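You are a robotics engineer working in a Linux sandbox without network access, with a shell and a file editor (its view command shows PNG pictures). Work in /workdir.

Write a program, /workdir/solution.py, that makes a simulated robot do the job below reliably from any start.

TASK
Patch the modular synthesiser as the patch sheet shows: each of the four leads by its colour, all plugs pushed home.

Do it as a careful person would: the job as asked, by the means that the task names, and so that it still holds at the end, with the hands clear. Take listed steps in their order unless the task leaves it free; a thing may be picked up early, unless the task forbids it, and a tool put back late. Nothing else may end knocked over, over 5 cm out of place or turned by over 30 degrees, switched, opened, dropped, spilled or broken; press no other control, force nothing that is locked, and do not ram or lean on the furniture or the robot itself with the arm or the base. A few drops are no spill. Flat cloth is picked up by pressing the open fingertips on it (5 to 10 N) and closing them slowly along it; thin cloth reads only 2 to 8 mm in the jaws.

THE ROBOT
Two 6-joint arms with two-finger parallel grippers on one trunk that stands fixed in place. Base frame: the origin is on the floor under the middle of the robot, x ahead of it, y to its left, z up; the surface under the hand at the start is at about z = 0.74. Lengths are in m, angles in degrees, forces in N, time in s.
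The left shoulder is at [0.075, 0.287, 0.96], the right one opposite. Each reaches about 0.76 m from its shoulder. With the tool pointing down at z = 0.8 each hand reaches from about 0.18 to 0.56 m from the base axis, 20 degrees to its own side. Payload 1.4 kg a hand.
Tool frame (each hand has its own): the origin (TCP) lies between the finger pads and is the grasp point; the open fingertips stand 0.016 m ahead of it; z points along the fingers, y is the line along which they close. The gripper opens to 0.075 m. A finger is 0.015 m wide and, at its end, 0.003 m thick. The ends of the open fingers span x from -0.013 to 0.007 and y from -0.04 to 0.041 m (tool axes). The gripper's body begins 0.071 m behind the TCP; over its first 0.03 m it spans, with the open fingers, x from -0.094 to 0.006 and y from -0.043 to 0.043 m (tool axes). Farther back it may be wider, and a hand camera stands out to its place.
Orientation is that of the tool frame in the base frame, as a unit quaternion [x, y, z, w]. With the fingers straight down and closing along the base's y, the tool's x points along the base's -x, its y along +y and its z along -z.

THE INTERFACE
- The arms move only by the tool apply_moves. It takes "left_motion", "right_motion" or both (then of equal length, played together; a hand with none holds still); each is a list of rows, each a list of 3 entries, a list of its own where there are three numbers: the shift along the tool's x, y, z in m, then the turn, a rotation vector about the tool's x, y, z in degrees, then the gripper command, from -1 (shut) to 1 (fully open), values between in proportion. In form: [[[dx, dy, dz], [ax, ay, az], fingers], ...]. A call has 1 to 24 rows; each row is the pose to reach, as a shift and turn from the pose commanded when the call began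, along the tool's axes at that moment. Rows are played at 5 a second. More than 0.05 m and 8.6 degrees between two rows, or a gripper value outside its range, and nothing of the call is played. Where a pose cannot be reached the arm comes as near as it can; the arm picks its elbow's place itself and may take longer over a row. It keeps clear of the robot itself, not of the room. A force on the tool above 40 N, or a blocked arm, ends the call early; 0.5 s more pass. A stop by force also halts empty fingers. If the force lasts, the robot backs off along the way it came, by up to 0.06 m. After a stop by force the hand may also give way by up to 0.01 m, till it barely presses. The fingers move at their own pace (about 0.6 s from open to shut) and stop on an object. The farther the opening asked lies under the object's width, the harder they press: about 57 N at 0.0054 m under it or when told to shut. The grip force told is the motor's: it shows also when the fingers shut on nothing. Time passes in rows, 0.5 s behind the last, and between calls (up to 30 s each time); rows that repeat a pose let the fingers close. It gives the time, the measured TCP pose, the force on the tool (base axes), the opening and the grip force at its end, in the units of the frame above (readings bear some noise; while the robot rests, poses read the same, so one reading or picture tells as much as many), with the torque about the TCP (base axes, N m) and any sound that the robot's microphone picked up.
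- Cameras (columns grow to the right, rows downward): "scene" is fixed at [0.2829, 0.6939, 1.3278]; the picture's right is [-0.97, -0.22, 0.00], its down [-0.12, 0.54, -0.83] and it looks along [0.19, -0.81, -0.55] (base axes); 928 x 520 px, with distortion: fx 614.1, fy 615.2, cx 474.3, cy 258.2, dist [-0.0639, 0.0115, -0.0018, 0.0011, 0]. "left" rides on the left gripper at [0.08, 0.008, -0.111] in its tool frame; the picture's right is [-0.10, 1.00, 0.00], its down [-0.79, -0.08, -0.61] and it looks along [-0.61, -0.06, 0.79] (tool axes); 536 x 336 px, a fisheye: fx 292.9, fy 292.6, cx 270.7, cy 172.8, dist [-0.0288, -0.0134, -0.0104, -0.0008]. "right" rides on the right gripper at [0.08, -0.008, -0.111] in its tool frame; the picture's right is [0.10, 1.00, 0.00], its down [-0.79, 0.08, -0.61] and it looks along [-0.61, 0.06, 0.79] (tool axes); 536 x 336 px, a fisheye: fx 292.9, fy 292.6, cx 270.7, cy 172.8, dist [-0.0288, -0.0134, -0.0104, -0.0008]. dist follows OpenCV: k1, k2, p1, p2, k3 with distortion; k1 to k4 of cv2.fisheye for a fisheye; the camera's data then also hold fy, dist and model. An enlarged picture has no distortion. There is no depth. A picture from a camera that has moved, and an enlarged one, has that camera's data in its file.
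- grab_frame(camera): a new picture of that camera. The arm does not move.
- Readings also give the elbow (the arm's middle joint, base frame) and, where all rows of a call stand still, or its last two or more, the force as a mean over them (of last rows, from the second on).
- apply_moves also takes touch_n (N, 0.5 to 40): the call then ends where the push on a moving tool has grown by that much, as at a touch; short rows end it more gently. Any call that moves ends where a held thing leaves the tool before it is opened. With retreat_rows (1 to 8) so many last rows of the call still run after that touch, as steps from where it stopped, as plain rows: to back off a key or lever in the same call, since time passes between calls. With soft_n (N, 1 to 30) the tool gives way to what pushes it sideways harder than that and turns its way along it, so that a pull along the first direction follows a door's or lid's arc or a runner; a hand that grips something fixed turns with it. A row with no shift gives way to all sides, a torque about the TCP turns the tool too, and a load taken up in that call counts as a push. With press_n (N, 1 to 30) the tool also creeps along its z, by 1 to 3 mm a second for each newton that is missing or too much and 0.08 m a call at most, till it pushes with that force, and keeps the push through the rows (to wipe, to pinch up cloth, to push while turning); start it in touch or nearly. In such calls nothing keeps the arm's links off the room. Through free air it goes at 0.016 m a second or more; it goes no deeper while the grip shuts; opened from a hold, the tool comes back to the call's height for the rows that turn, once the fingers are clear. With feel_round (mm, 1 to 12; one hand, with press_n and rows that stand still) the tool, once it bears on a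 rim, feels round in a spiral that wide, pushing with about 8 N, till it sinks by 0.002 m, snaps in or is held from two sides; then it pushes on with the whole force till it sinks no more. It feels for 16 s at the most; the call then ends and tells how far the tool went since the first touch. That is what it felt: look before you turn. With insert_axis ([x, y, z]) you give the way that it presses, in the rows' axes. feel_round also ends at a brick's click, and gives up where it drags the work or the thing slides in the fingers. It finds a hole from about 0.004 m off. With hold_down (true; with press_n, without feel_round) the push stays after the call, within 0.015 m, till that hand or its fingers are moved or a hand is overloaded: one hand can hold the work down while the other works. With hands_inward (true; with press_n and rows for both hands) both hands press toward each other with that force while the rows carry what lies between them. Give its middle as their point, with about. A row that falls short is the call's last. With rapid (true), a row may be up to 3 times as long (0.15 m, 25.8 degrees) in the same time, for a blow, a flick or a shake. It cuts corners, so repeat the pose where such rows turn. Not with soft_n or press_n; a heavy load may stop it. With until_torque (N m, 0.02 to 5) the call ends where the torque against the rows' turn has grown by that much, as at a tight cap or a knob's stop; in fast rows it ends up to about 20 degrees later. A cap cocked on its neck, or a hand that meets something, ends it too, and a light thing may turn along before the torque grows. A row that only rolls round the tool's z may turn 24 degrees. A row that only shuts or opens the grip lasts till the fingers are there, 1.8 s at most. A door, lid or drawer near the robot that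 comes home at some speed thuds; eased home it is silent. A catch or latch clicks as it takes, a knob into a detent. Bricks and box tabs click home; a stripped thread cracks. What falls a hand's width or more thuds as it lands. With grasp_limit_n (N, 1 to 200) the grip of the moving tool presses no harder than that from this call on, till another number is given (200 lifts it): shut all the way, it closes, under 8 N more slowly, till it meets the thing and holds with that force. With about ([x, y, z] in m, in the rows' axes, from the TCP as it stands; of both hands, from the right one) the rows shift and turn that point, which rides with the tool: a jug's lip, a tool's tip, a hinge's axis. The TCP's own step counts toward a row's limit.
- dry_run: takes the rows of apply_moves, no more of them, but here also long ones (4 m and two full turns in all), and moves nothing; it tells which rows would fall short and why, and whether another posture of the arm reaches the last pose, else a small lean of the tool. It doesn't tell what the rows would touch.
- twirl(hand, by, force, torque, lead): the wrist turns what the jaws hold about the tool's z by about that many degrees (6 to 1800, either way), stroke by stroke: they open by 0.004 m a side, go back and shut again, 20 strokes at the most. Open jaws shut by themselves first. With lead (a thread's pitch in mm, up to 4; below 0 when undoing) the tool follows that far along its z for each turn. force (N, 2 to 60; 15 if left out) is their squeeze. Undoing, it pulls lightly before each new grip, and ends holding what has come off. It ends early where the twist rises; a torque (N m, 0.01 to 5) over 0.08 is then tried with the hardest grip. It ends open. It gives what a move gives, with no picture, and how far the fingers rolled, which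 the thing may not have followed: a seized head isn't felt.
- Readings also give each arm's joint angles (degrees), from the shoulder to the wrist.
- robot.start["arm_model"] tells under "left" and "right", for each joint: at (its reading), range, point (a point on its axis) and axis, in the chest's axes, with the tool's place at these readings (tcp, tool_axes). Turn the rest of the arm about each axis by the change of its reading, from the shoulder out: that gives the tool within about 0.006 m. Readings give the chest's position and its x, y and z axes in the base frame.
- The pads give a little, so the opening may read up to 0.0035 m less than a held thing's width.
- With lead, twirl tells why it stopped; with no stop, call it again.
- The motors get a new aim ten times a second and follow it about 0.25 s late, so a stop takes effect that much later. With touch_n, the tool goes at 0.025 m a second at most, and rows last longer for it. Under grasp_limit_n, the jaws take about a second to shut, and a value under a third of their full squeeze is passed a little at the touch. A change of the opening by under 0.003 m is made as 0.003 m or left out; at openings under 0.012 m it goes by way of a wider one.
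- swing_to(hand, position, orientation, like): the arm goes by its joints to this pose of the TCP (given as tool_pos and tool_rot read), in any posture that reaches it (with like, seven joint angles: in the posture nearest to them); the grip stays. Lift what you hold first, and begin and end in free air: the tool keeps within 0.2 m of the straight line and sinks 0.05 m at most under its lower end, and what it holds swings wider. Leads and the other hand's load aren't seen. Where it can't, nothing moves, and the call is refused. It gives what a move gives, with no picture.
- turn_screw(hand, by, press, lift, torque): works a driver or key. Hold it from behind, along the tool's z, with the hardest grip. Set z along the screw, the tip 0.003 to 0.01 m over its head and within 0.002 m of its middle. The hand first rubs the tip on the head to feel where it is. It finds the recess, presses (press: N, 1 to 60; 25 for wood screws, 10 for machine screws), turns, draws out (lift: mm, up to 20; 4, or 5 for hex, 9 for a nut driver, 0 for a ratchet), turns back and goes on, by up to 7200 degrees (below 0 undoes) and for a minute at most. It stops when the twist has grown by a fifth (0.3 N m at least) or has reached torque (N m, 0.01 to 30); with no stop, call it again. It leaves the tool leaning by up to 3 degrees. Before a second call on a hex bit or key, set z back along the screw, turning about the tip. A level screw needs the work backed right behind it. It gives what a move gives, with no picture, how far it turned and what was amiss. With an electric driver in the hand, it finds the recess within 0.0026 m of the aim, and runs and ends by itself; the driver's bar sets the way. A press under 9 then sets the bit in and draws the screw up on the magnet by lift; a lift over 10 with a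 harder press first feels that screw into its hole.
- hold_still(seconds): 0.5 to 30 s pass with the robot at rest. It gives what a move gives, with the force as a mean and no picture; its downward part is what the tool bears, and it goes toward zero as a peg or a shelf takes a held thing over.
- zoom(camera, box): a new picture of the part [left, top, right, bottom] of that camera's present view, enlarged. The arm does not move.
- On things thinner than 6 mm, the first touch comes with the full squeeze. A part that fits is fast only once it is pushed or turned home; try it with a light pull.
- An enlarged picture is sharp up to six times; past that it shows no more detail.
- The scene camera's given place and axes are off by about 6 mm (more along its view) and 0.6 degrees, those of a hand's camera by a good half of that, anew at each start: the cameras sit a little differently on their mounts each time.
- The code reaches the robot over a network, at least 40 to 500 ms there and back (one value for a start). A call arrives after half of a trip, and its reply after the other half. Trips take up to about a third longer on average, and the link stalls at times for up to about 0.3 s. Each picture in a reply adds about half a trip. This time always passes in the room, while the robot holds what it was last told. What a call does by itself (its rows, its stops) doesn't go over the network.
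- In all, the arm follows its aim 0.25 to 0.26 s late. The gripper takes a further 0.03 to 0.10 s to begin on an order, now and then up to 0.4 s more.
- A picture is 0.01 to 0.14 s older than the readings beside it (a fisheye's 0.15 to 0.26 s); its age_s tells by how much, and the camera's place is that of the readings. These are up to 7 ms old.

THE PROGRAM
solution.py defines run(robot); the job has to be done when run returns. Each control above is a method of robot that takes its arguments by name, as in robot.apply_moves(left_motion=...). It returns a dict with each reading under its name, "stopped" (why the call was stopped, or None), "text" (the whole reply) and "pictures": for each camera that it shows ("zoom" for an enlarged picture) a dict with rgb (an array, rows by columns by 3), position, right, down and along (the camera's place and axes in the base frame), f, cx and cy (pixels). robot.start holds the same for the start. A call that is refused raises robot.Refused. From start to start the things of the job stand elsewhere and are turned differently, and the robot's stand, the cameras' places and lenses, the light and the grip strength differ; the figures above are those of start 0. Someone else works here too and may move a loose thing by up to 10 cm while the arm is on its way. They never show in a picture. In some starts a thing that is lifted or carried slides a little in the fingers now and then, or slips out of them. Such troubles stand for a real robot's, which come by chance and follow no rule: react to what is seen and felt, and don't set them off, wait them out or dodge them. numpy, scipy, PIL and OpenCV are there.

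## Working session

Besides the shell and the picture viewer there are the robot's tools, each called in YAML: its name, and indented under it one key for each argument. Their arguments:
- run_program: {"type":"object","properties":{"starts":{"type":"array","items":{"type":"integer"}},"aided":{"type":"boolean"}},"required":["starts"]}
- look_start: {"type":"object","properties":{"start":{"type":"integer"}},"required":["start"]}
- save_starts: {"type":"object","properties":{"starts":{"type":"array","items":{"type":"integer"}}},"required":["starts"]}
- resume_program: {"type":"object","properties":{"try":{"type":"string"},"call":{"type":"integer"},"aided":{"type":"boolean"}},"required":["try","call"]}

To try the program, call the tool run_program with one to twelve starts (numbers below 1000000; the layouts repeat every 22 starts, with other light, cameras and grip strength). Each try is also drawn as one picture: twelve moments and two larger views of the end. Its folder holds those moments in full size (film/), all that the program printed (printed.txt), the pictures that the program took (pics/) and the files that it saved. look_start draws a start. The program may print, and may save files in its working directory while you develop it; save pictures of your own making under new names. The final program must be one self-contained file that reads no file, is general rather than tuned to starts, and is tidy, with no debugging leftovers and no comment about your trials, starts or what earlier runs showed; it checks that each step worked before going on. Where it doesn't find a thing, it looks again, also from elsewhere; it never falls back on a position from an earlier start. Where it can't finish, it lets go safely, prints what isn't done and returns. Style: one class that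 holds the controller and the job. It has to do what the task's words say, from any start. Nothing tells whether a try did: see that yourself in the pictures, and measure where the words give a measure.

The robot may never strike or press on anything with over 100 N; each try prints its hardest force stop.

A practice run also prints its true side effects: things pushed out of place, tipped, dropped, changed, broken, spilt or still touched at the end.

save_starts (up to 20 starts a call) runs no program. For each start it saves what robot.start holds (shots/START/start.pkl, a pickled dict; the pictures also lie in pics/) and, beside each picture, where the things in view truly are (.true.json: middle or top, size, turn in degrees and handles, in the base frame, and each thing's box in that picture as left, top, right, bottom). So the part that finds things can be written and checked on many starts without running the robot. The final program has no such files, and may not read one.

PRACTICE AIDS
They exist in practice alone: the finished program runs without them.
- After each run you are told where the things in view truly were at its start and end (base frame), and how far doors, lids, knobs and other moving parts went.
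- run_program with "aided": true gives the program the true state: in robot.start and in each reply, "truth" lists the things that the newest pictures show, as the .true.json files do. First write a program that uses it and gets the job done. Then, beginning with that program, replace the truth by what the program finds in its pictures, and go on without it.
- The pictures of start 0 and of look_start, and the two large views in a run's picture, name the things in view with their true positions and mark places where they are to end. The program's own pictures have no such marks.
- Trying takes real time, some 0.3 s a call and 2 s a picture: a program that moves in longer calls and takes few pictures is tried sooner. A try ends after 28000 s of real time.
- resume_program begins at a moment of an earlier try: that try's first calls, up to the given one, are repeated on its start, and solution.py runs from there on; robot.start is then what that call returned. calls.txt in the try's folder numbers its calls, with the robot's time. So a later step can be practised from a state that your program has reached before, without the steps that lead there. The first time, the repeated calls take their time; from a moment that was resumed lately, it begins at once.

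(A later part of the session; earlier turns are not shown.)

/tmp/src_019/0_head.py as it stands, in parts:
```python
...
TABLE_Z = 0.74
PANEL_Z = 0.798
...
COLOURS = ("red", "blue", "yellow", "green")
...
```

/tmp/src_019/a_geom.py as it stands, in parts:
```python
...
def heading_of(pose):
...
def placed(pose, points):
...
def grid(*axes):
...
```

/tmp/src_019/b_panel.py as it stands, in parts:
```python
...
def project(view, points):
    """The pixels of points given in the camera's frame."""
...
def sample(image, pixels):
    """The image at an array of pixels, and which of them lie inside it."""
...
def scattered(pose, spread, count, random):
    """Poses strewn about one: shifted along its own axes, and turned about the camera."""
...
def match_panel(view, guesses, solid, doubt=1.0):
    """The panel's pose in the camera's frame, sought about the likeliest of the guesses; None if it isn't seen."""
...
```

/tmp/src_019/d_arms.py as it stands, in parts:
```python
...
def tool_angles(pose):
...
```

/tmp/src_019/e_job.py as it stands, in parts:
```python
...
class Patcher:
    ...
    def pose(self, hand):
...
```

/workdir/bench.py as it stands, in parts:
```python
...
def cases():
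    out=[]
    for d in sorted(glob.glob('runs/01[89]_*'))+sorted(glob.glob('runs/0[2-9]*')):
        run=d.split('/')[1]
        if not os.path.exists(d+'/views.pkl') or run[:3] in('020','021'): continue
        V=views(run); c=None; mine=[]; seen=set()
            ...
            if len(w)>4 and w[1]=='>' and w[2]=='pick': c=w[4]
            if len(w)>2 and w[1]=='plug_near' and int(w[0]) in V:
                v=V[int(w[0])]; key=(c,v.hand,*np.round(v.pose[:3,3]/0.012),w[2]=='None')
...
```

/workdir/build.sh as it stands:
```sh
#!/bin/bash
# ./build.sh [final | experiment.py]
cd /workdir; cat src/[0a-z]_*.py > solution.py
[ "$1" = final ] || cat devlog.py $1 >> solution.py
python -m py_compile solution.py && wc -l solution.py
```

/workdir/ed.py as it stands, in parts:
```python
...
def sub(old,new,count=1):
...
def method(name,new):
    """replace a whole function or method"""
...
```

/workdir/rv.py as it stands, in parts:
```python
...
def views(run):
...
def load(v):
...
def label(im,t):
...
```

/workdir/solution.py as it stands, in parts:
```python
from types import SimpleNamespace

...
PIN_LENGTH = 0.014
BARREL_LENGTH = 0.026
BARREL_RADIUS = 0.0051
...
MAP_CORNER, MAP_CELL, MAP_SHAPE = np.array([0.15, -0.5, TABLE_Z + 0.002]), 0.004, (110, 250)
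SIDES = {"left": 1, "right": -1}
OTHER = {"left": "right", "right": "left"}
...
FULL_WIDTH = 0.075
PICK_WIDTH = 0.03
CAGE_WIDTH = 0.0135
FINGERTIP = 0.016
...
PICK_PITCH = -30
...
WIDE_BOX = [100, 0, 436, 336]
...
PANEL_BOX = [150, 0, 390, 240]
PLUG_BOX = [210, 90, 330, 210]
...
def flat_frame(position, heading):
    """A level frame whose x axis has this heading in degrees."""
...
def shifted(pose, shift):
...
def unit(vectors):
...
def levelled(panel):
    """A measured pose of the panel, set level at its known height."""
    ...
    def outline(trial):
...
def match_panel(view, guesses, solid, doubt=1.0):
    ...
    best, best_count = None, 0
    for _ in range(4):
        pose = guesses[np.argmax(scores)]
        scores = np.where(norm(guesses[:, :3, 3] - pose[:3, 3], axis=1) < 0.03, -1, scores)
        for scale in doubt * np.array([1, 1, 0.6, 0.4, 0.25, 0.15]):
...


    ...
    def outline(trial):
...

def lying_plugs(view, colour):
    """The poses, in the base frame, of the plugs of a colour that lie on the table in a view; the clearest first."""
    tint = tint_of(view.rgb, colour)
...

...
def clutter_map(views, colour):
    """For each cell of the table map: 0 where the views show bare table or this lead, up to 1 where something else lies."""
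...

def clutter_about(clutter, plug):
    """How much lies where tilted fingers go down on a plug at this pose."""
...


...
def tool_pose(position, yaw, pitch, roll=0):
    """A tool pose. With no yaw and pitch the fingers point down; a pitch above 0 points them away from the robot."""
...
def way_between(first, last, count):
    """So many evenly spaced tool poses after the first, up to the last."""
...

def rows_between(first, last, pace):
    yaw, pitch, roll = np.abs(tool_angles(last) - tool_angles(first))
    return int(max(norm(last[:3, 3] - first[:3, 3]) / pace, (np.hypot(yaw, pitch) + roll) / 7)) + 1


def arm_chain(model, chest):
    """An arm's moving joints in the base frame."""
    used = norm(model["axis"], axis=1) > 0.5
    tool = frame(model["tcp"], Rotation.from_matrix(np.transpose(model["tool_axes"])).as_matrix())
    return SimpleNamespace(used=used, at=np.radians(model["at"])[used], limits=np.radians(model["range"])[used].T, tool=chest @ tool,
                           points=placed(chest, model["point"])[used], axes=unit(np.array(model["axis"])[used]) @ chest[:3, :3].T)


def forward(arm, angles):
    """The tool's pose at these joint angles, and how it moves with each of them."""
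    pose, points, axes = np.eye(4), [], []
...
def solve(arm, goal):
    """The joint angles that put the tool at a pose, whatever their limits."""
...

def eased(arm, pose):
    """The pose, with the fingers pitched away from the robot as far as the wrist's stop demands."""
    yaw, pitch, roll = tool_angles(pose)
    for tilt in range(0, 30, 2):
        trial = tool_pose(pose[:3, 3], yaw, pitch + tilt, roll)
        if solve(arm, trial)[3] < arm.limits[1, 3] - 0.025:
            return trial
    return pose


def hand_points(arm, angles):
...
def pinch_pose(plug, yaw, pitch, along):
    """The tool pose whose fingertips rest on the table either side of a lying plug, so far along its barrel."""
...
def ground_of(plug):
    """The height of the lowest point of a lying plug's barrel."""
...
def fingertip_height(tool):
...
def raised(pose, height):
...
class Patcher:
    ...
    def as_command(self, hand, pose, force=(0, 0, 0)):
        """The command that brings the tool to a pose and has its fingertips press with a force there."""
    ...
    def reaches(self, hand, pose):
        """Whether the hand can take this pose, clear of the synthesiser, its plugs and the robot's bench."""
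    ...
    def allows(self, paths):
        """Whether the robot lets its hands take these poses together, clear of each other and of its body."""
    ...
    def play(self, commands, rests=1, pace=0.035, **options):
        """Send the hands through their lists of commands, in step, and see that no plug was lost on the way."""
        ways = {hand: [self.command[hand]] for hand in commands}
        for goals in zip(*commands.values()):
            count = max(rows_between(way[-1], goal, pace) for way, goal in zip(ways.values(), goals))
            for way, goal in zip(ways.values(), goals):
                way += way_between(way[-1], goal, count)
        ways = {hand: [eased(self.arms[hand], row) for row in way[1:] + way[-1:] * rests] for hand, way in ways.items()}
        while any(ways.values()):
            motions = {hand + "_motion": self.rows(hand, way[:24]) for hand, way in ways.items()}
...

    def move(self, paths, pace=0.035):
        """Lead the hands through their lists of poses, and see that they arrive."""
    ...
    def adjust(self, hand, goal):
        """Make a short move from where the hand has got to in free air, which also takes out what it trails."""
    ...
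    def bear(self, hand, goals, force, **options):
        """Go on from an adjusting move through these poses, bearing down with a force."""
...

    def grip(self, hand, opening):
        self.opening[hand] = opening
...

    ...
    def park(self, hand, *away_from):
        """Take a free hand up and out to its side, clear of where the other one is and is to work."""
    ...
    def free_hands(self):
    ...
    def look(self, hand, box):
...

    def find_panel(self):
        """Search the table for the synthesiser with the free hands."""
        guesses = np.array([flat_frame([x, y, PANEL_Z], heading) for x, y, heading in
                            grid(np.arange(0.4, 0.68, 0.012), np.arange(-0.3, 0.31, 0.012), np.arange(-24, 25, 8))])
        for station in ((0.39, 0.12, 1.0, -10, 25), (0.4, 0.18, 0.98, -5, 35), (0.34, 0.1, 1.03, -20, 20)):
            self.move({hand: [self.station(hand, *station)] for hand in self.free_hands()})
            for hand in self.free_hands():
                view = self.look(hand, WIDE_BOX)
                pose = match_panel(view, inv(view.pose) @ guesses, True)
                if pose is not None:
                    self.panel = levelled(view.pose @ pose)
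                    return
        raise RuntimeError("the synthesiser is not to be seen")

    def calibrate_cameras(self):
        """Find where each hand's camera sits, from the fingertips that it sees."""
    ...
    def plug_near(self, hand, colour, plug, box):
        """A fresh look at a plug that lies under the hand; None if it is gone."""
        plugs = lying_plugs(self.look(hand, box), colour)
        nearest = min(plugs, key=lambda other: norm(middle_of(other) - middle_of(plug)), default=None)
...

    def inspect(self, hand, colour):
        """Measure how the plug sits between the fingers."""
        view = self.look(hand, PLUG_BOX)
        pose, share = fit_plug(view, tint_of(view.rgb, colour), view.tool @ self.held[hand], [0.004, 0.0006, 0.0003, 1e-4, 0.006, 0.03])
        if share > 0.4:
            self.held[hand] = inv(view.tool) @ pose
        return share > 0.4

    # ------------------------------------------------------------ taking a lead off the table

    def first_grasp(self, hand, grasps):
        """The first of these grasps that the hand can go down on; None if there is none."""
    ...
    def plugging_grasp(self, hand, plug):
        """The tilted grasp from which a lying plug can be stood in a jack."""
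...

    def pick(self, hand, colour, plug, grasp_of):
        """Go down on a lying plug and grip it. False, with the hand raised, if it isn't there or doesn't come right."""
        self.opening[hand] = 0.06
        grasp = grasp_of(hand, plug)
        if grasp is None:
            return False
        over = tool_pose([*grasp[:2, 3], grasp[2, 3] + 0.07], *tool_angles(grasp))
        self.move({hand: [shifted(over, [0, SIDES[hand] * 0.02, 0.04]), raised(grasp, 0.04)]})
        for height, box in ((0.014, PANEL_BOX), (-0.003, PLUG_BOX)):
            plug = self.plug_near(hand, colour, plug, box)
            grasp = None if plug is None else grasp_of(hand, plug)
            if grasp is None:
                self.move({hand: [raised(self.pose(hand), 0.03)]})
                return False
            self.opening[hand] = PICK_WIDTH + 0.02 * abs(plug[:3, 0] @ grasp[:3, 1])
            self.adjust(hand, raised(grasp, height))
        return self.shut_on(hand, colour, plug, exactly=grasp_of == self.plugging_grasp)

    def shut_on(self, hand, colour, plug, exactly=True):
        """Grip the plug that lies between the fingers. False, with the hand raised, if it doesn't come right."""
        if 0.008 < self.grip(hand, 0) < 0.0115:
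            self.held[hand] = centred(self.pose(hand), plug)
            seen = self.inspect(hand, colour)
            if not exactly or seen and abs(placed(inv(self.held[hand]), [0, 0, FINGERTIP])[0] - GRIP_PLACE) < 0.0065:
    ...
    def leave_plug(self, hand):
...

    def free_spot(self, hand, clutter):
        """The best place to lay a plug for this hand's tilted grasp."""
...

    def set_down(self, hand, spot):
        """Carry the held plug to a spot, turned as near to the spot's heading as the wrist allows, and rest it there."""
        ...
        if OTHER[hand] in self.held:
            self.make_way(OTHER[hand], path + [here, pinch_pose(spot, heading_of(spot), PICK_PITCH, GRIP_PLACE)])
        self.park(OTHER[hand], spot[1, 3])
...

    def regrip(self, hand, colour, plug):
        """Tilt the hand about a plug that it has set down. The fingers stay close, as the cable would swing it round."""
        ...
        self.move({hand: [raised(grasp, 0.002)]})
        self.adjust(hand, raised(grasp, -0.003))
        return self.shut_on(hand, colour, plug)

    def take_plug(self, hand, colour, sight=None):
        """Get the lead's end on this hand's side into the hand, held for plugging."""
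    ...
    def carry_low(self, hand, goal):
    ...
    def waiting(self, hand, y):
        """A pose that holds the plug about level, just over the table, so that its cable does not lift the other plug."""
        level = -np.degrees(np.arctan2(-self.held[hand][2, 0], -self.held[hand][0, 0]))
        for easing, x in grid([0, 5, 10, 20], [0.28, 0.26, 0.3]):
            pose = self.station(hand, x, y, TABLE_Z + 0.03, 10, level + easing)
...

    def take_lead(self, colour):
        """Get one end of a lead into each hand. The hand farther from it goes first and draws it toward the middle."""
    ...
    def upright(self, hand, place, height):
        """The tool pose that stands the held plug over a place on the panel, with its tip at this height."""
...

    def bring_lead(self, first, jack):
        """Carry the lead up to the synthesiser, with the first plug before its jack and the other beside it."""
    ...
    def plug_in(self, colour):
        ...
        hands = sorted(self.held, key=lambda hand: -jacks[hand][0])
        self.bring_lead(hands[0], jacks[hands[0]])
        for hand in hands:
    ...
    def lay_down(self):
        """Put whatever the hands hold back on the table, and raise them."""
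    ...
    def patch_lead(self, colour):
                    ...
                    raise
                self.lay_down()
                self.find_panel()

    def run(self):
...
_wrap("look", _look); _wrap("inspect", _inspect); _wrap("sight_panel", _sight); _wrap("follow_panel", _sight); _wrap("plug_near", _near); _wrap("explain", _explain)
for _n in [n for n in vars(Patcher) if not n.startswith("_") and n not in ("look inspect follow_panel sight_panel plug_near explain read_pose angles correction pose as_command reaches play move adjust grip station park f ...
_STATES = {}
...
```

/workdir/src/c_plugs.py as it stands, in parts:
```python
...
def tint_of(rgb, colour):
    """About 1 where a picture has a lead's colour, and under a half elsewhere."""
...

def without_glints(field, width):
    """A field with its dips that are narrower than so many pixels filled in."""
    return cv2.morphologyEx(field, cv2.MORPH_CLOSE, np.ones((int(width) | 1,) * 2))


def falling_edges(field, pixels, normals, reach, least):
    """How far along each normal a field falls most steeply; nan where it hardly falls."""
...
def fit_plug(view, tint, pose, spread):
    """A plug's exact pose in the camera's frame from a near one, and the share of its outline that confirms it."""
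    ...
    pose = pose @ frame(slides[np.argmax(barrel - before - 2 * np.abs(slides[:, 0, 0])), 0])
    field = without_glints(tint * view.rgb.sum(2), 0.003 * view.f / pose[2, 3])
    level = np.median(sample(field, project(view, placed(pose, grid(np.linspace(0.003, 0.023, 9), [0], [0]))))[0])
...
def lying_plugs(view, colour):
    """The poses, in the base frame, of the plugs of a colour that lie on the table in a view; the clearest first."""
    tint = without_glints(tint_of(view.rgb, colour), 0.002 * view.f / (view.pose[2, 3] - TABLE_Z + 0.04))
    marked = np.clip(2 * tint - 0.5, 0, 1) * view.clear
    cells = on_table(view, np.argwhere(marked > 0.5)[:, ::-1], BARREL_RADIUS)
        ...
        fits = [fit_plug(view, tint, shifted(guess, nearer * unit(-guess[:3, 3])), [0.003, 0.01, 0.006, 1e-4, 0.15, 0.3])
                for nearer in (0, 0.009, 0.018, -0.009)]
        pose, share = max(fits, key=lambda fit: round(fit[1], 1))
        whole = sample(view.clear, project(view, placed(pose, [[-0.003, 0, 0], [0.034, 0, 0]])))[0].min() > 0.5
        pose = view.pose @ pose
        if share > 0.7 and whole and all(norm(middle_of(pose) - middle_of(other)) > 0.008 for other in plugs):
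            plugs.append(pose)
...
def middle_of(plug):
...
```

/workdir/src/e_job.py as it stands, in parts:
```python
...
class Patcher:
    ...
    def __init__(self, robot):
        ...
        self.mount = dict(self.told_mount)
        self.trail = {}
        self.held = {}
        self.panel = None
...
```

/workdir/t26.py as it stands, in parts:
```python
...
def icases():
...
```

```bash
cd /workdir && python tc.py 021_start101 147 40 | cut -c1-200; python - <<'E'
exec(open('tv.py').read())
s=pickle.load(open('shots/0/start.pkl','rb'))
print(s['arm_model']['left']['range'], s['arm_model']['left']['at']); print({k:(v if k!='rgb' else v.shape) for k,v in s['pictures']['left'].items()})
E
ls runs/021_start101 runs/021_start101/film
```

```text
149 12 r [470.7 -235.5 830.9] [41.3 39.7 3.7] F[-0.9 -0.1 1] w74.7 g0
150 7 l [444.2 -50.7 815.8] [-10.2 21 -1.1] F[0.8 -1.6 0.1] w9.3 g57
151 2 l [447.7 -49.9 821.5] [-10.4 22 -1.4] F[-2.7 2.3 -2.5] w9.3 g58
152 12 l [450.1 -49.2 868.3] [-11.1 18.2 -0.2] F[-1.1 -0.8 -8] w9.3 g58
153 T [(([449., -54., 855]), -102.0, 73), (([395., -157., 745]), -80.0, 90), (([549., 37., 770]), -90.0, 0)]
154 7 l [450.8 -45.6 897.8] [-11.8 22.8 0.3] F[0.7 -1.5 -8.5] w8.4 g58
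155 T [(([449., -50., 885]), -101.0, 94), (([526., -221., 745]), 9.0, 90), (([549., 37., 770]), -90.0, 0)]
156 6 l [447 -44.6 922.4] [-12.4 26.2 0.5] F[0.8 -2.9 -9.5] w8.4 g58
157 T [(([446., -49., 910]), -103.0, 91), (([553., -188., 746]), 19.0, 92), (([549., 37., 770]), -90.0, 0)]
158 6 l [447.8 -43.8 951.7] [-13.1 30.4 1.3] F[1.1 -1.4 -7.9] w8.4 g58
159 T [(([447., -49., 940]), -104.0, 87), (([553., -149., 746]), 14.0, 95), (([549., 37., 770]), -90.0, 0)]
160 4 l [446.5 -44.5 964.5] [-13.7 32.1 1.4] F[-1.5 1.1 -11.4] w8.4 g58
161 T [(([446., -50., 953]), -106.0, 85), (([525., -151., 746]), -7.0, 95), (([549., 37., 770]), -90.0, 0)]
162 4 l [442.5 -44.4 968.3] [-15.4 32.6 3.1] F[3.8 -4.5 -11.8] w8.4 g58
163 T [(([442., -50., 956]), -106.0, 86), (([524., -151., 746]), -5.0, 94), (([549., 37., 770]), -90.0, 0)]
164 4 l [444.6 -45 992.9] [-16 36.4 3.3] F[3.5 -2.6 -11.2] w8.4 g58
165 T [(([445., -50., 981]), -107.0, 84), (([520., -151., 760]), 21.0, 88), (([556., 37., 781]), -90.0, 12)]
166 4 l [446.6 -47.3 1026.7] [-15.9 41 2.9] F[0.7 -0.2 -9.3] w8.7 g58
167 T [(([447., -54., 1017]), -108.0, 80), (([509., -109., 746]), -138.0, 82), (([545., 40., 776]), -91.0, 3)]
168 4 l [445.4 -46.6 1029.5] [-17.6 41.7 4.5] F[3.2 -4.7 -9] w8.7 g58
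169 T [(([446., -53., 1019]), -109.0, 80), (([507., -108., 747]), -140.0, 80), (([545., 41., 777]), -92.0, 4)]
170 4 l [450.4 -51.1 1062] [-17.8 47.5 4.5] F[1.3 -2 1.7] w8.7 g58 stopped in row 4 (left hand): the arm was blocked; the commanded pose is now the measured one ['stopped in row 4 (left hand): the arm
171 T [(([452., -57., 1055]), -111.0, 74), (([465., -99., 798]), 62.0, 59), (([545., 40., 772]), -92.0, 1)]
172 12 l [469.5 -53 1126.4] [-11.5 58 -0.3] F[-0.6 0.9 -1.4] w8.7 g58 
173 T [(([471., -59., 1121]), -112.0, 63), (([515., -86., 859]), 82.0, 45), (([545., 40., 772]), -92.0, 1)]

[[-148.0, 173.0], [-88.0, 118.0], [0.0, 0.0], [2.0, 175.0], [-88.0, 88.0], [2.0, 178.0], [-118.0, 118.0]] [40.23, 10.07, 0.0, 82.98, 86.87, 89.73, 40.27]
{'position': array([0.175, 0.105, 1.138]), 'right': array([ 0.097,  0.995, -0.006]), 'down': array([ 0.788, -0.074,  0.611]), 'along': array([ 0.608, -0.064, -0.791]), 'f': 292.9, 'cx': 270.7, 'cy': 172.8, 'fy': 292.6, 'dist': array([-0.029, -0.013, -0.01 , -0.001]), 'model': 'fisheye', 'age_s': 0.206, 'rgb': (336, 536, 3)}
runs/021_start101:
calls.txt
film
film.png
lag.pkl
pics
printed.txt
solution.py
states.pkl
trace.txt
views.pkl

runs/021_start101/film:
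00_176s.png
01_176s.png
02_187s.png
03_187s.png
04_187s.png
05_198s.png
06_198s.png
07_209s.png
08_209s.png
09_209s.png
10_209s.png
11_209s.png
```

```bash
cd /workdir && cat > /tmp/v.py <<'E'
exec(open('t26.py').read().split("if __name__=='__main__':\n    for")[0])
old={}; exec(open('src/0_head.py').read()+open('src/a_geom.py').read()+open('src/b_panel.py').read()+open('/tmp/src_019/c_plugs.py').read(),old)
R=[]
for run,v,c,kind,err,tilt in icases():
    load(v); t=tint_of(v.rgb,c); sp=[0.004,0.0006,0.0003,1e-4,0.006,0.03]
    (p,s),(q,u)=old['fit_plug'](v,t,v.tool@v.held,sp),fit_plug(v,t,v.tool@v.held,sp)
    pts=placed(v.tool@v.held,grid(np.arange(-0.014,0.05,0.001),[-0.004,0,0.004],[0]))
    fo=max((sample(tint_of(v.rgb,o),project(v,pts))[0]>0.6).mean() for o in COLOURS if o!=c)
    if fo>0: print('foreign',run,v.n,c,kind,round(fo,2))
    R.append([s,u,*((placed(inv(p)@q,[-0.014,0,0])+[0.014,0,0])*1e3)]); del v.rgb,v.clear
R=np.array(R); print(len(R),np.percentile(R,[0,5,25,50,95,100],axis=0))
# base line
for d in sorted(glob.glob('runs/01[89]_*')):
    run=d.split('/')[1]; V=views(run); ns=sorted(V); P=V[ns[12]].panel
    line=grid([-0.07],np.arange(-0.16,0.16,0.001),[TABLE_Z+0.002-PANEL_Z]); out=[]
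    for n in ns[2:5]:
        v=load(V[n])
        if v.rgb.shape[0]==v.rgb.shape[1] and v.f>1000: continue
        g=inv(v.pose)@P; pose=match_panel(v,scattered(g,[0.004,0.02,0.03],1500,np.random.default_rng(0)),True)
        if pose is None: out.append((n,None)); continue
        px=project(v,placed(pose,line)); cl=sample(v.clear,px)[0][:,0]>0.5; r={}
        for c in COLOURS:
            lab,k=ndimage.label((sample(tint_of(v.rgb,c),px)[0][:,0]>0.5)&cl)
            if k: r[c[0]]=[int(line[lab==i+1,1].mean()*1e3) for i in range(k)]
        out.append((n,v.hand[0],'%.2f'%cl.mean(),r))
    print(run[9:],int(run[9:])%22,out)
E
python /tmp/v.py
```

```text
foreign 013_start9 353 red panel 0.01
foreign 013_start9 359 red panel 0.03
foreign 013_start9 371 red panel 0.03
foreign 014_start3 85 red panel 0.01
foreign 014_start3 103 red panel 0.01
foreign 014_start9 148 red panel 0.01
foreign 014_start9 157 red panel 0.02
foreign 014_start9 166 red panel 0.03
foreign 014_start9 175 red panel 0.03
foreign 016_start15 73 red panel 0.01
foreign 018_start0 392 yellow panel 0.01
foreign 018_start0 431 yellow panel 0.07
foreign 018_start0 539 green panel 0.04
foreign 018_start0 569 green panel 0.08
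foreign 018_start15 73 red panel 0.01
foreign 018_start15 210 blue panel 0.01
foreign 018_start15 347 yellow panel 0.1
foreign 018_start15 478 green panel 0.1
foreign 018_start5 295 yellow panel 0.01
foreign 018_start5 332 yellow panel 0.08
foreign 018_start5 459 green panel 0.1
foreign 018_start9 101 red panel 0.02
foreign 018_start9 303 yellow panel 0.01
foreign 018_start9 364 yellow panel 0.08
foreign 018_start9 464 green panel 0.01
foreign 018_start9 512 green panel 0.08
foreign 019_start102 1287 yellow table 0.13
foreign 019_start102 1294 yellow panel 0.02
foreign 019_start102 1382 yellow panel 0.02
foreign 019_start102 1732 green panel 0.03
foreign 019_start102 1762 green panel 0.08
foreign 019_start104 416 yellow panel 0.03
foreign 019_start104 453 yellow panel 0.11
foreign 019_start104 576 green panel 0.02
foreign 019_start107 69 red panel 0.01
foreign 019_start107 103 red panel 0.04
foreign 019_start107 696 yellow panel 0.1
foreign 019_start107 846 green panel 0.08
foreign 019_start108 1247 blue table 0.25
foreign 019_start109 122 red panel 0.02
foreign 019_start109 200 blue panel 0.01
foreign 019_start109 399 yellow panel 0.1
184 [[ 0.19   0.224 -0.524 -0.154 -0.02 ]
 [ 0.414  0.399 -0.041 -0.072 -0.009]
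 [ 0.483  0.466  0.002 -0.036 -0.002]
 [ 0.56   0.517  0.007 -0.006 -0.   ]
 [ 0.719  0.638  0.057  0.065  0.007]
 [ 0.81   0.724  0.91   0.125  0.015]]
0 0 [(5, 'l', '1.00', {'r': [52, 113]}), (7, 'l', '0.91', {'r': [52, 113]}), (8, 'r', '1.00', {'r': [52, 113]})]
15 15 [(5, 'l', '1.00', {}), (7, 'l', '1.00', {}), (8, 'r', '1.00', {})]
5 5 [(5, 'l', '1.00', {'b': [-74, -49]}), (7, 'l', '0.91', {'b': [-75]}), (8, 'r', '1.00', {'b': [-72, -49]})]
9 9 [(5, 'l', '0.97', {'r': [43, 91], 'b': [-100, -49]}), (7, 'l', '1.00', {'r': [44, 91], 'b': [-100, -48]}), (8, 'r', '0.85', {'r': [91], 'b': [-100, -49]})]
101 13 [(5, 'l', '1.00', {'r': [44, 103], 'b': [-125], 'g': [114]}), (7, 'l', '1.00', {'r': [44, 103], 'b': [-125], 'g': [113]}), (8, 'r', '0.68', {'b': [-124]})]
102 14 [(5, 'l', '0.88', {'r': [74, 119], 'b': [-98, -38]}), (7, 'l', '0.89', {'r': [74, 119], 'b': [-98]}), (8, 'r', '1.00', {'r': [74, 119], 'b': [-98, -37]})]
104 16 [(5, 'l', '1.00', {'r': [8, 46], 'b': [-126]}), (7, 'l', '1.00', {'r': [7, 46], 'b': [-126]}), (8, 'r', '1.00', {'r': [7, 46], 'b': [-126]})]
105 17 [(5, 'l', '0.84', {'b': [-77]}), (7, 'l', '0.93', {'b': [-120, -77]}), (8, 'r', '1.00', {'b': [-119, -76]})]
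106 18 [(5, 'l', '1.00', {'r': [114], 'b': [-156, -97]}), (7, 'l', '1.00', {'r': [113], 'b': [-156, -97]}), (8, 'r', '1.00', {'r': [114], 'b': [-156, -97]})]
107 19 [(5, 'l', '0.73', {'r': [36, 96]}), (7, 'l', '0.89', {'r': [36, 96]}), (8, 'r', '1.00', {'r': [36, 96]})]
108 20 [(5, 'l', '1.00', {}), (7, 'l', '0.85', {}), (8, 'r', '0.91', {})]
109 21 [(5, 'l', '0.94', {}), (7, 'l', '0.98', {'g': [149]}), (8, 'r', '0.75', {'g': [149]})]
```

```bash
cd /workdir && cat > /tmp/p.py <<'E'
from ed import *
sub("without_glints(tint * view.rgb.sum(2), 0.003 * view.f / pose[2, 3])","tint * view.rgb.sum(2)")
sub('''def without_glints(field, width):
    """A field with its dips that are narrower than so many pixels filled in."""
    return cv2.morphologyEx(field, cv2.MORPH_CLOSE, np.ones((int(width) | 1,) * 2))


''','')
sub('''    tint = without_glints(tint_of(view.rgb, colour), 0.002 * view.f / (view.pose[2, 3] - TABLE_Z + 0.04))
''','''    glint = int(0.003 * view.f / (view.pose[2, 3] - TABLE_Z + 0.04)) | 1
    tint = cv2.morphologyEx(tint_of(view.rgb, colour), cv2.MORPH_CLOSE, np.ones((glint, glint)))
''')
sub("for nearer in (0, 0.009, 0.018, -0.009)]","for nearer in (0, 0.006, -0.006, 0.012, 0.018)]")
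sub("key=lambda fit: round(fit[1], 1))","key=lambda fit: min(fit[1], 0.85))")
sub("if share > 0.7 and whole","if share > 0.62 and whole")
E
PYTHONPATH=. python /tmp/p.py; python bench.py; cat > bench2.py <<'E'
# false and missed plugs in survey views
exec(open('rv.py').read().split("if __name__")[0])
_f=fit_plug; S={}
def fit_plug(v,*a):
    r=_f(v,*a); S[tuple((v.pose@r[0])[:3,3])]=r[1]; return r
n=0; t0=time.time(); false=[]; miss=[]; sh=[]
for d in sorted(glob.glob('runs/'+sys.argv[1]+'*')):
    run=d.split('/')[1]; V=views(run); k=0
    for m,v in V.items():
        tool=v.pose@v.tool
        if tool[2,3]>0.95 and -8<tool_angles(tool)[1]<12 and m>17 and k<4:
            k+=1; load(v); n+=1
            for c in COLOURS:
                P=lying_plugs(v,c); T=[t for t in v.truth if t['name']==c+' patch plug' and t['centre'][2]<0.755]
                for p in P:
                    t=min(T,key=lambda t:norm(t['centre']-middle_of(p)),default=None)
                    if t is None or norm(t['centre']-middle_of(p))>0.025 or abs((heading_of(p)-t['yaw']+90)%360-180)>15: false.append((run[9:],m,c[0],round(S[tuple(p[:3,3])],2)))
                    else: sh.append(S[tuple(p[:3,3])])
                for t in T:
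                    px=project(v,placed(inv(v.pose),t['centre']+grid([-0.025,0.025],[-0.025,0.025],[0])))
                    if sample(v.clear,px)[0].min()>0.5 and all(norm(t['centre']-middle_of(p))>0.025 for p in P): miss.append((run[9:],m,c[0]))
            del v.rgb,v.clear
print(n,'views %.1f s each'%((time.time()-t0)/n/4),len(sh),'found',np.percentile(sh,[0,2,10,50]),'false',false,'miss',miss)
E
python bench2.py '01[89]'
```

```text
352 views 2 missed 0.33 s each
[('105', 173, 'b', 'was', [0.97, 0.97]), ('105', 184, 'b', 'was', [])]
z,yaw,tilt,share  median [ 2.36   0.177 -0.773  0.966] sd [1.824 1.152 1.759 0.04 ] max [12.288  2.757  5.767] share<.85 6
48 views 0.3 s each 233 found [0.621 0.821 0.917 1.   ] false [('0', 22, 'b', np.float64(0.71)), ('0', 136, 'r', np.float64(0.9)), ('0', 136, 'r', np.float64(0.88)), ('0', 136, 'r', np.float64(0.62)), ('15', 129, 'r', np.float64(0.88)), ('15', 129, 'r', np.float64(0.86)), ('15', 129, 'r', np.float64(0.64)), ('15', 129, 'b', np.float64(0.71)), ('9', 130, 'r', np.float64(0.9)), ('101', 135, 'r', np.float64(0.88)), ('101', 135, 'r', np.float64(0.78)), ('102', 41, 'r', np.float64(0.69)), ('104', 45, 'b', np.float64(0.69)), ('104', 122, 'r', np.float64(0.86)), ('104', 122, 'r', np.float64(0.83)), ('105', 136, 'r', np.float64(0.9)), ('107', 45, 'g', np.float64(0.69)), ('107', 133, 'r', np.float64(0.93)), ('107', 133, 'r', np.float64(0.72))] miss [('0', 21, 'b'), ('0', 22, 'r'), ('0', 44, 'b'), ('5', 44, 'y'), ('101', 45, 'b'), ('104', 45, 'b')]
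```

```bash
cd /workdir && cat > /tmp/p.py <<'E'
from ed import *
sub("PICK_WIDTH = 0.03\n","PICK_WIDTH = 0.022\n")
sub('''def lying_plugs(view, colour):
    """The poses, in the base frame, of the plugs of a colour that lie on the table in a view; the clearest first."""''','''def lying_plugs(view, colour, least):
    """The poses, in the base frame, of the plugs of a colour that lie on the table and show this share of their outline."""''')
sub("if share > 0.62 and whole","if share > least and whole")
method('clutter_about','''
def map_cells(points):
    return tuple(np.clip(np.rint((points - MAP_CORNER)[:, :2] / MAP_CELL).astype(int), 0, np.array(MAP_SHAPE) - 1).T)


def clutter_about(clutter, plug):
    """How much lies where tilted fingers go down on a plug at this pose."""
    room = grid(np.arange(-0.028, 0.09, MAP_CELL), np.arange(-0.028, 0.03, MAP_CELL), [0])
    weights = np.where(room[:, 0] < 0.05, 1, 0.3) * np.where(np.abs(room[:, 1]) < 0.021, 1, 0.3)
    return weights @ clutter[map_cells(placed(plug, room))]


def plug_area(plug):
    """Points all over a plug and the first stretch of its cable."""
    return placed(plug, grid(np.arange(-PIN_LENGTH, 0.05, 0.001), [-0.004, 0, 0.004], [0]))


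def snag_of(sightings, colour):
    """Where along the synthesiser's front a lead runs in that may be looped round a foot; None if it lies clear."""
    places = np.arange(-0.145, 0.146, 0.001)
    line = grid([-0.07], places, [TABLE_Z + 0.002 - PANEL_Z])
    tints = [sample(tint_of(view.rgb, colour) * view.clear, project(view, placed(pose, line)))[0][:, 0] for view, pose in sightings]
    stretches, count = ndimage.label(ndimage.binary_dilation(np.max(tints, 0) > 0.5, iterations=2))
    entries = sorted((places[stretches == index + 1].mean() for index in range(count)), key=abs)
    return None if count == 0 or count == 2 and abs(entries[1]) < 0.122 else entries[0]
''')
method('rows_between','''
def rows_between(first, last, pace):
    yaw, pitch, roll = np.abs(tool_angles(last) - tool_angles(first))
    return int(max(norm(last[:3, 3] - first[:3, 3]) / pace, (np.hypot(yaw, pitch) + roll) / 7)) + 1


def in_rows(starts, paths, pace):
    """The hands' paths from their starts, cut in step into rows that the robot takes."""
    ways = {hand: [starts[hand]] for hand in paths}
    for goals in zip(*paths.values()):
        count = max(rows_between(way[-1], goal, pace) for way, goal in zip(ways.values(), goals))
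        for way, goal in zip(ways.values(), goals):
            way += way_between(way[-1], goal, count)
    return {hand: way[1:] for hand, way in ways.items()}
''')
method('eased','''
def eased(arm, pose):
    """The pose, with the fingers pitched away from the robot as far as the wrist's stop demands."""
    yaw, pitch, roll = tool_angles(pose)
    for tilt in range(0, 30, 2):
        trial = tool_pose(pose[:3, 3], yaw, pitch + tilt, roll)
        if solve(arm, trial)[3] < arm.limits[1, 3] - 0.03:
            break
    return trial
''')
sub('''        ways = {hand: [self.command[hand]] for hand in commands}
        for goals in zip(*commands.values()):
            count = max(rows_between(way[-1], goal, pace) for way, goal in zip(ways.values(), goals))
            for way, goal in zip(ways.values(), goals):
                way += way_between(way[-1], goal, count)
        ways = {hand: [eased(self.arms[hand], row) for row in way[1:] + way[-1:] * rests] for hand, way in ways.items()}
''','''        ways = in_rows(self.command, commands, pace)
        ways = {hand: [eased(self.arms[hand], row) for row in way + way[-1:] * rests] for hand, way in ways.items()}
        ways = in_rows(self.command, ways, 0.04)
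''')
sub('''    def grip(self, hand, opening):''','''    def touch_down(self, hand, pose):
        """Lower the fingertips to a pose on the table, and on till the table bears them."""
        self.adjust(hand, raised(pose, -0.004))
        for depth in (0.004, 0.008):
            if self.pose(hand)[2, 3] > pose[2, 3] - depth + 0.002:
                return
            self.bear(hand, [raised(pose, -depth - 0.004)], 0)

    def grip(self, hand, opening):''')
method('find_panel','''
    def find_panel(self):
        """Search the table for the synthesiser with the free hands. Gives the views that show it, each with its pose."""
        guesses = np.array([flat_frame([x, y, PANEL_Z], heading) for x, y, heading in
                            grid(np.arange(0.4, 0.68, 0.012), np.arange(-0.3, 0.31, 0.012), np.arange(-24, 25, 8))])
        for station in ((0.39, 0.12, 1.0, -10, 25), (0.4, 0.18, 0.98, -5, 35), (0.34, 0.1, 1.03, -20, 20)):
            self.move({hand: [self.station(hand, *station)] for hand in self.free_hands()})
            views = [self.look(hand, WIDE_BOX) for hand in self.free_hands()]
            poses = [match_panel(view, inv(view.pose) @ guesses, True) for view in views]
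            sightings = [(view, pose) for view, pose in zip(views, poses) if pose is not None]
            for view, pose in sightings:
                self.panel = levelled(view.pose @ pose)
                return sightings
        raise RuntimeError("the synthesiser is not to be seen")
''')
method('survey','''
    def survey(self, colour):
        """Look over the table with the free hands for a lead's loose plugs. Gives them and the clutter map."""
        views, plugs = [], []
        taken = [middle_of(self.pose(hand) @ plug) for hand, plug in self.held.items()]
        taken += [placed(self.panel, jack + [0, 0, BARREL_LENGTH / 2]) for (lead, _), jack in self.seated.items() if lead == colour]
        least = max([0.19 - SIDES[hand] * self.pose(hand)[1, 3] for hand in self.held], default=-1)
        for x, y, *rest in ((0.33, 0.12, 1.0, 0, -2), (0.38, 0.2, 0.97, 0, 8), (0.33, 0.3, 0.98, 0, -2), (0.38, 0.09, 0.96, -10, 12),
                            (0.43, 0.28, 0.97, 0, 25), (0.29, 0.1, 0.93, 0, -12), (0.34, -0.04, 0.97, -25, 0)):
            self.move({hand: [self.station(hand, x, max(y, least if self.held else 0.09), *rest)] for hand in self.free_hands()})
            for hand in self.free_hands():
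                views.append(self.look(hand, WIDE_BOX))
                eye = views[-1].pose[:3, 3]
                for plug in lying_plugs(views[-1], colour, 0.74):
                    if all(norm(middle_of(plug) - middle_of(other)) > 0.016 for other in plugs) \\
                            and all(norm(unit(middle_of(plug) - eye) - unit(place - eye)) > 0.05 for place in taken):
                        plugs.append(plug)
            if len(plugs + taken) >= 2:
                break
        if not plugs:
            raise RuntimeError(f"a {colour} plug is not to be seen on the table")
        return plugs, clutter_map(views, colour)
''')
sub("lying_plugs(self.look(hand, box), colour)","lying_plugs(self.look(hand, box), colour, 0.62)")
method('inspect','''
    def inspect(self, hand, colour):
        """Measure how the plug sits between the fingers. False if it doesn't show, or another lead does."""
        view = self.look(hand, PLUG_BOX)
        pose, share = fit_plug(view, tint_of(view.rgb, colour), view.tool @ self.held[hand], [0.004, 0.0006, 0.0003, 1e-4, 0.006, 0.03])
        if share < 0.3:
            return False
        self.held[hand] = inv(view.tool) @ pose
        colours = sample(view.rgb, project(view, plug_area(pose)))[0]
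        return all((tint_of(colours, other) > 0.6).mean() < 0.05 for other in COLOURS if other != colour)
''')
method('pick','''
    def pick(self, hand, colour, plug, grasp_of):
        """Go down on a lying plug and grip it. False, with the hand raised, if it isn't there or doesn't come right."""
        self.opening[hand] = 0.06
        grasp = grasp_of(hand, plug)
        if grasp is None:
            return False
        self.move({hand: [shifted(grasp, [0, SIDES[hand] * 0.02, 0.11]), raised(grasp, 0.04)]})
        plug = self.plug_near(hand, colour, plug, PANEL_BOX)
        grasp = None if plug is None else grasp_of(hand, plug)
        if grasp is not None:
            self.opening[hand] = 0.034
            self.adjust(hand, raised(grasp, 0.016))
            plug = self.plug_near(hand, colour, plug, PLUG_BOX, plug)
            grasp = grasp_of(hand, plug)
        if grasp is None:
            self.move({hand: [raised(self.pose(hand), 0.04)]})
            return False
        self.opening[hand] = PICK_WIDTH + 0.025 * abs(plug[:3, 0] @ grasp[:3, 1])
        self.adjust(hand, raised(grasp, 0.012))
        self.touch_down(hand, grasp)
        return self.shut_on(hand, colour, plug, exactly=grasp_of == self.plugging_grasp)
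''')
method('plug_near','''
    def plug_near(self, hand, colour, plug, box, otherwise=None):
        """A fresh look at a plug that lies under the hand."""
        plugs = [other for other in lying_plugs(self.look(hand, box), colour, 0.62) if norm(middle_of(other) - middle_of(plug)) < 0.035]
        return min(plugs, key=lambda other: norm(middle_of(other) - middle_of(plug)), default=otherwise)
''')
method('free_spot','''
    def free_spots(self, hand, clutter):
        """The best places to lay a plug for this hand's tilted grasp."""
        places = grid(np.arange(0.23, 0.4, 0.01), np.arange(0, 0.21, 0.02), [0, 15, 30])
        spots = [flat_frame([x, SIDES[hand] * y, TABLE_Z + BARREL_RADIUS], SIDES[hand] * heading) for x, y, heading in places]
        costs = [0.5 * clutter_about(clutter, spot) for spot in spots] + (((places - [0.26, 0.08, 15]) / [0.04, 0.07, 20]) ** 2).sum(1)
        fit = (spots[index] for index in np.argsort(costs)
               if all(self.reaches(hand, raised(pinch_pose(spots[index], heading_of(spots[index]), PICK_PITCH, along), height))
                      for along, height in ((0, 0), (0.018, 0), (0.018, 0.03))))
        return list(islice(fit, 12))

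    def resting_pose(self, hand, taker, clutter):
        """The tool pose that lays the held plug on a spot for the taker, turned as near to its heading as the wrist allows."""
        here = self.pose(hand)
        plug = here @ self.held[hand]
        yaw, pitch, _ = tool_angles(here)
        pitch += np.degrees(np.arcsin(plug[2, 0])) * np.sign(self.held[hand][0, 0])
        spots = self.free_spots(taker, clutter)
        for short, ahead, spot, lean in product((0, 35, 70, 105, 140), (0, 0.03), spots, (0, 8, 16, 24)):
            swing = heading_of(spot) - SIDES[taker] * short - heading_of(plug)
            tool = tool_pose(0, (yaw + swing + 180) % 360 - 180, max(pitch - lean, PICK_PITCH))
            tool = shifted(tool, middle_of(spot) + [ahead, 0, 0] - middle_of(tool @ self.held[hand]))
            tool = raised(tool, TABLE_Z - min(ground_of(tool @ self.held[hand]), fingertip_height(tool)))
            if self.reaches(hand, tool) and self.reaches(hand, raised(tool, 0.04)):
                return tool
        raise RuntimeError("there is no room to lay a plug")
''')
sub("from types import SimpleNamespace","from itertools import islice, product\nfrom types import SimpleNamespace")
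method('set_down','''
    def set_down(self, hand, tool):
        """Carry the held plug till it rests on the table at a pose of the tool, and give its place. The other end goes along."""
        here = self.pose(hand)
        path = [raised(here, 0.035), raised(tool, 0.035), raised(tool, 0.012)]
        if here[0, 3] > tool[0, 3] + 0.07:
            path.insert(1, tool_pose([tool[0, 3] + 0.04, here[1, 3], tool[2, 3] + 0.035], tool_angles(here)[0], tool_angles(tool)[1]))
        self.park(OTHER[hand], here[1, 3], tool[1, 3])
        self.move({hand: path, **{other: self.way_beside(other, path) for other in self.held if other != hand}}, 0.025)
        self.touch_down(hand, tool)
        tool = self.pose(hand)
        plug = tool @ self.held.pop(hand)
        return flat_frame([*plug[:2, 3], min(ground_of(plug), fingertip_height(tool)) + BARREL_RADIUS], heading_of(plug))

    def way_beside(self, hand, path):
        """A path that holds a plug clear of the other hand on its way to a regrip, but within the lead's reach of it."""
        tilted = tool_pose(path[-1][:3, 3], tool_angles(path[-1])[0], PICK_PITCH)
        for apart in np.arange(0.15, 0.24, 0.02):
            way = [self.waiting(hand, SIDES[hand] * pose[1, 3] + apart) for pose in path]
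            way = [raised(pose, 0.015) for pose in way[:-1]] + way[-1:]
            if self.allows({hand: [shifted(pose, [0, -SIDES[hand] * 0.015, 0]) for pose in way + way[-1:]], OTHER[hand]: path + [tilted]}):
                break
        return way
''')
sub("        self.adjust(hand, raised(grasp, -0.003))\n","        self.touch_down(hand, grasp)\n")
method('take_plug','''
    def pull_free(self, hand, snag):
        """Draw a lead straight up from under the synthesiser. If it is looped round a foot, the case rocks and lets it go."""
        def lifted(height):
            return self.panel @ tool_pose([-0.087, np.clip(snag, -0.1, 0.1), height], -SIDES[hand] * 10, max(25, 10 + 140 * height))

        def comes_up(*heights):
            self.play({hand: [self.as_command(hand, lifted(height)) for height in heights]}, pace=0.007)
            return self.pose(hand)[2, 3] > lifted(heights[-1])[2, 3] - 0.014

        self.park(OTHER[hand], lifted(0)[1, 3], -SIDES[hand] * 0.06)
        self.move({hand: [raised(self.pose(hand), 0.04)]})
        if comes_up(0.03, 0.11):
            self.move({hand: [shifted(lifted(0.05), [-0.04, 0, 0])]}, 0.025)
            return
        if not any(comes_up(0.35) for _ in range(4)):
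            raise RuntimeError("the lead does not come out from under the synthesiser")
        self.move({hand: [self.station(hand, *station) for station in
                          ((0.28, -0.05, 1.12, -10, 40), (0.28, -0.05, 0.97, -10, 20), (0.33, 0.03, 0.85, 0, 10))]}, 0.02)

    def take_plug(self, hand, colour, sight=None, snag=None):
        """Get the lead's end on this hand's side into the hand, held for plugging."""
        at_once = snag is None
        for attempt in range(6):
            plugs, clutter = sight or self.survey(colour)
            sight = None
            *others, plug = sorted(plugs, key=lambda other: SIDES[hand] * other[1, 3])
            for other in others:
                clutter[map_cells(plug_area(other))] = 1
            far = -SIDES[hand] * plug[1, 3] > (0.05 if attempt % 2 else 0.17)
            carrier = OTHER[hand] if far and not self.held else hand
            self.park(OTHER[carrier], plug[1, 3])
            if at_once and carrier == hand and clutter_about(clutter, plug) < 3 and self.plugging_grasp(hand, plug) is not None:
                if self.pick(hand, colour, plug, self.plugging_grasp):
                    return
                at_once = False
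            elif self.pick(carrier, colour, plug, self.carrying_grasp):
                if snag is not None:
                    self.pull_free(carrier, snag)
                snag, at_once = None, True
                forwards = self.held[carrier][0, 0] < 0
                plug = self.set_down(carrier, self.resting_pose(carrier, hand, clutter))
                if carrier != hand or not forwards:
                    self.leave_plug(carrier)
                elif self.regrip(hand, colour, plug):
                    return
            elif self.held:
                self.draw_aside(OTHER[hand], plug)
        raise RuntimeError(f"the {hand} hand got no hold of a {colour} plug")
''')
method('make_way','''
    def draw_aside(self, hand, loose):
        """Take a held plug farther out to its side, which makes room at the lead's loose end and drags that along."""
        y = max(SIDES[hand] * self.pose(hand)[1, 3] + 0.04, SIDES[hand] * loose[1, 3] + 0.19)
        self.carry_low(hand, self.waiting(hand, min(y, 0.36)))
''')
sub("grid([0, 5, 10, 20], [0.28, 0.26, 0.3])","grid([0, 5, 10, 20, 30], [0.28, 0.26, 0.3])")
method('take_lead','''
    def take_lead(self, colour, swapped):
        """Get one end of a lead into each hand. The hand farther from it goes first and draws it toward the middle."""
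        snag = snag_of(self.find_panel(), colour)
        sight = self.survey(colour)
        first = "right" if (snag or sum(plug[1, 3] for plug in sight[0])) > 0 else "left"
        first = OTHER[first] if swapped else first
        self.take_plug(first, colour, sight, snag)
        self.carry_low(first, self.waiting(first, 0.11))
        self.take_plug(OTHER[first], colour)
''')
method('bring_lead','''
    def gauge_lean(self, hand, colour):
        """Have the other hand's camera measure how the plug leans between the fingers, which their own hardly shows."""
        watcher = OTHER[hand]
        lens = self.robot.start["pictures"][watcher]
        x, y, z = placed(self.mount[watcher] @ inv(self.pose(watcher)), middle_of(self.pose(hand) @ self.held[hand]))
        centre = np.array([lens["cx"], lens["cy"]]) + lens["f"] * np.arctan2(np.hypot(x, y), z) * unit(np.array([x, y]))
        view = self.look(watcher, np.rint(np.r_[centre - 45, centre + 45]).astype(int).tolist())
        _VIEWS[-1].update(side=(self.pose(hand), self.held[hand], colour))

    def bring_lead(self, colour, first, jack):
        """Carry the lead up to the synthesiser, with the first plug before its jack and the other beside it."""
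        places = {first: (jack - [0.04, 0, 0], 0.03), OTHER[first]: (np.array([-0.09, jack[1] - SIDES[first] * 0.14, 0]), 0.035)}
        middle = np.mean([pose[1, 3] for hand in SIDES for pose in (self.pose(hand), self.upright(hand, *places[hand]))])
        self.move({hand: [raised(self.pose(hand), 0.83 - self.pose(hand)[2, 3]), tool_pose([0.35, middle + side * 0.08, 0.87], 0, 10),
                          tool_pose([0.38, middle + side * 0.07, 0.88], -side * 25, 50)] for hand, side in SIDES.items()}, 0.025)
        for hand in SIDES:
            self.gauge_lean(hand, colour)
        self.move({hand: [self.upright(hand, *places[hand])] for hand in SIDES}, 0.025)
''')
sub("self.bring_lead(hands[0], jacks[hands[0]])","self.bring_lead(colour, hands[0], jacks[hands[0]])")
sub('''        for _ in range(4):
            try:
                self.take_lead(colour)''','''        for attempt in range(2):
            try:
                self.take_lead(colour, attempt % 2)''')
sub('''                self.lay_down()
                self.find_panel()
''','''                self.lay_down()
        raise RuntimeError("gave up")
''')
sub("make_way rows","touch_down way_beside free_spots rows")
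E
PYTHONPATH=. python /tmp/p.py && sed -i 's/lying_plugs(v,c)/lying_plugs(v,c,0.62)/' bench.py && sed -i 's/lying_plugs(v,c)/lying_plugs(v,c,0.74)/' bench2.py && ./build.sh && python -m pyflakes solution.py 2>/dev/null | head
```

```text
1404 solution.py
```

```bash
cd /workdir && cat > /tmp/p.py <<'E'
from ed import *
sub('''        lens = self.robot.start["pictures"][watcher]
''','''        focus, *middle = self.lens[watcher]
''')
sub('''np.array([lens["cx"], lens["cy"]]) + lens["f"] *''','''middle + focus *''')
sub('''        self.trail = {}
''','''        self.lens = {hand: [start["pictures"][hand][name] for name in ("f", "cx", "cy")] for hand in SIDES}
        self.trail = {}
''')
E
PYTHONPATH=. python /tmp/p.py && ./build.sh
```

```text
1405 solution.py
```

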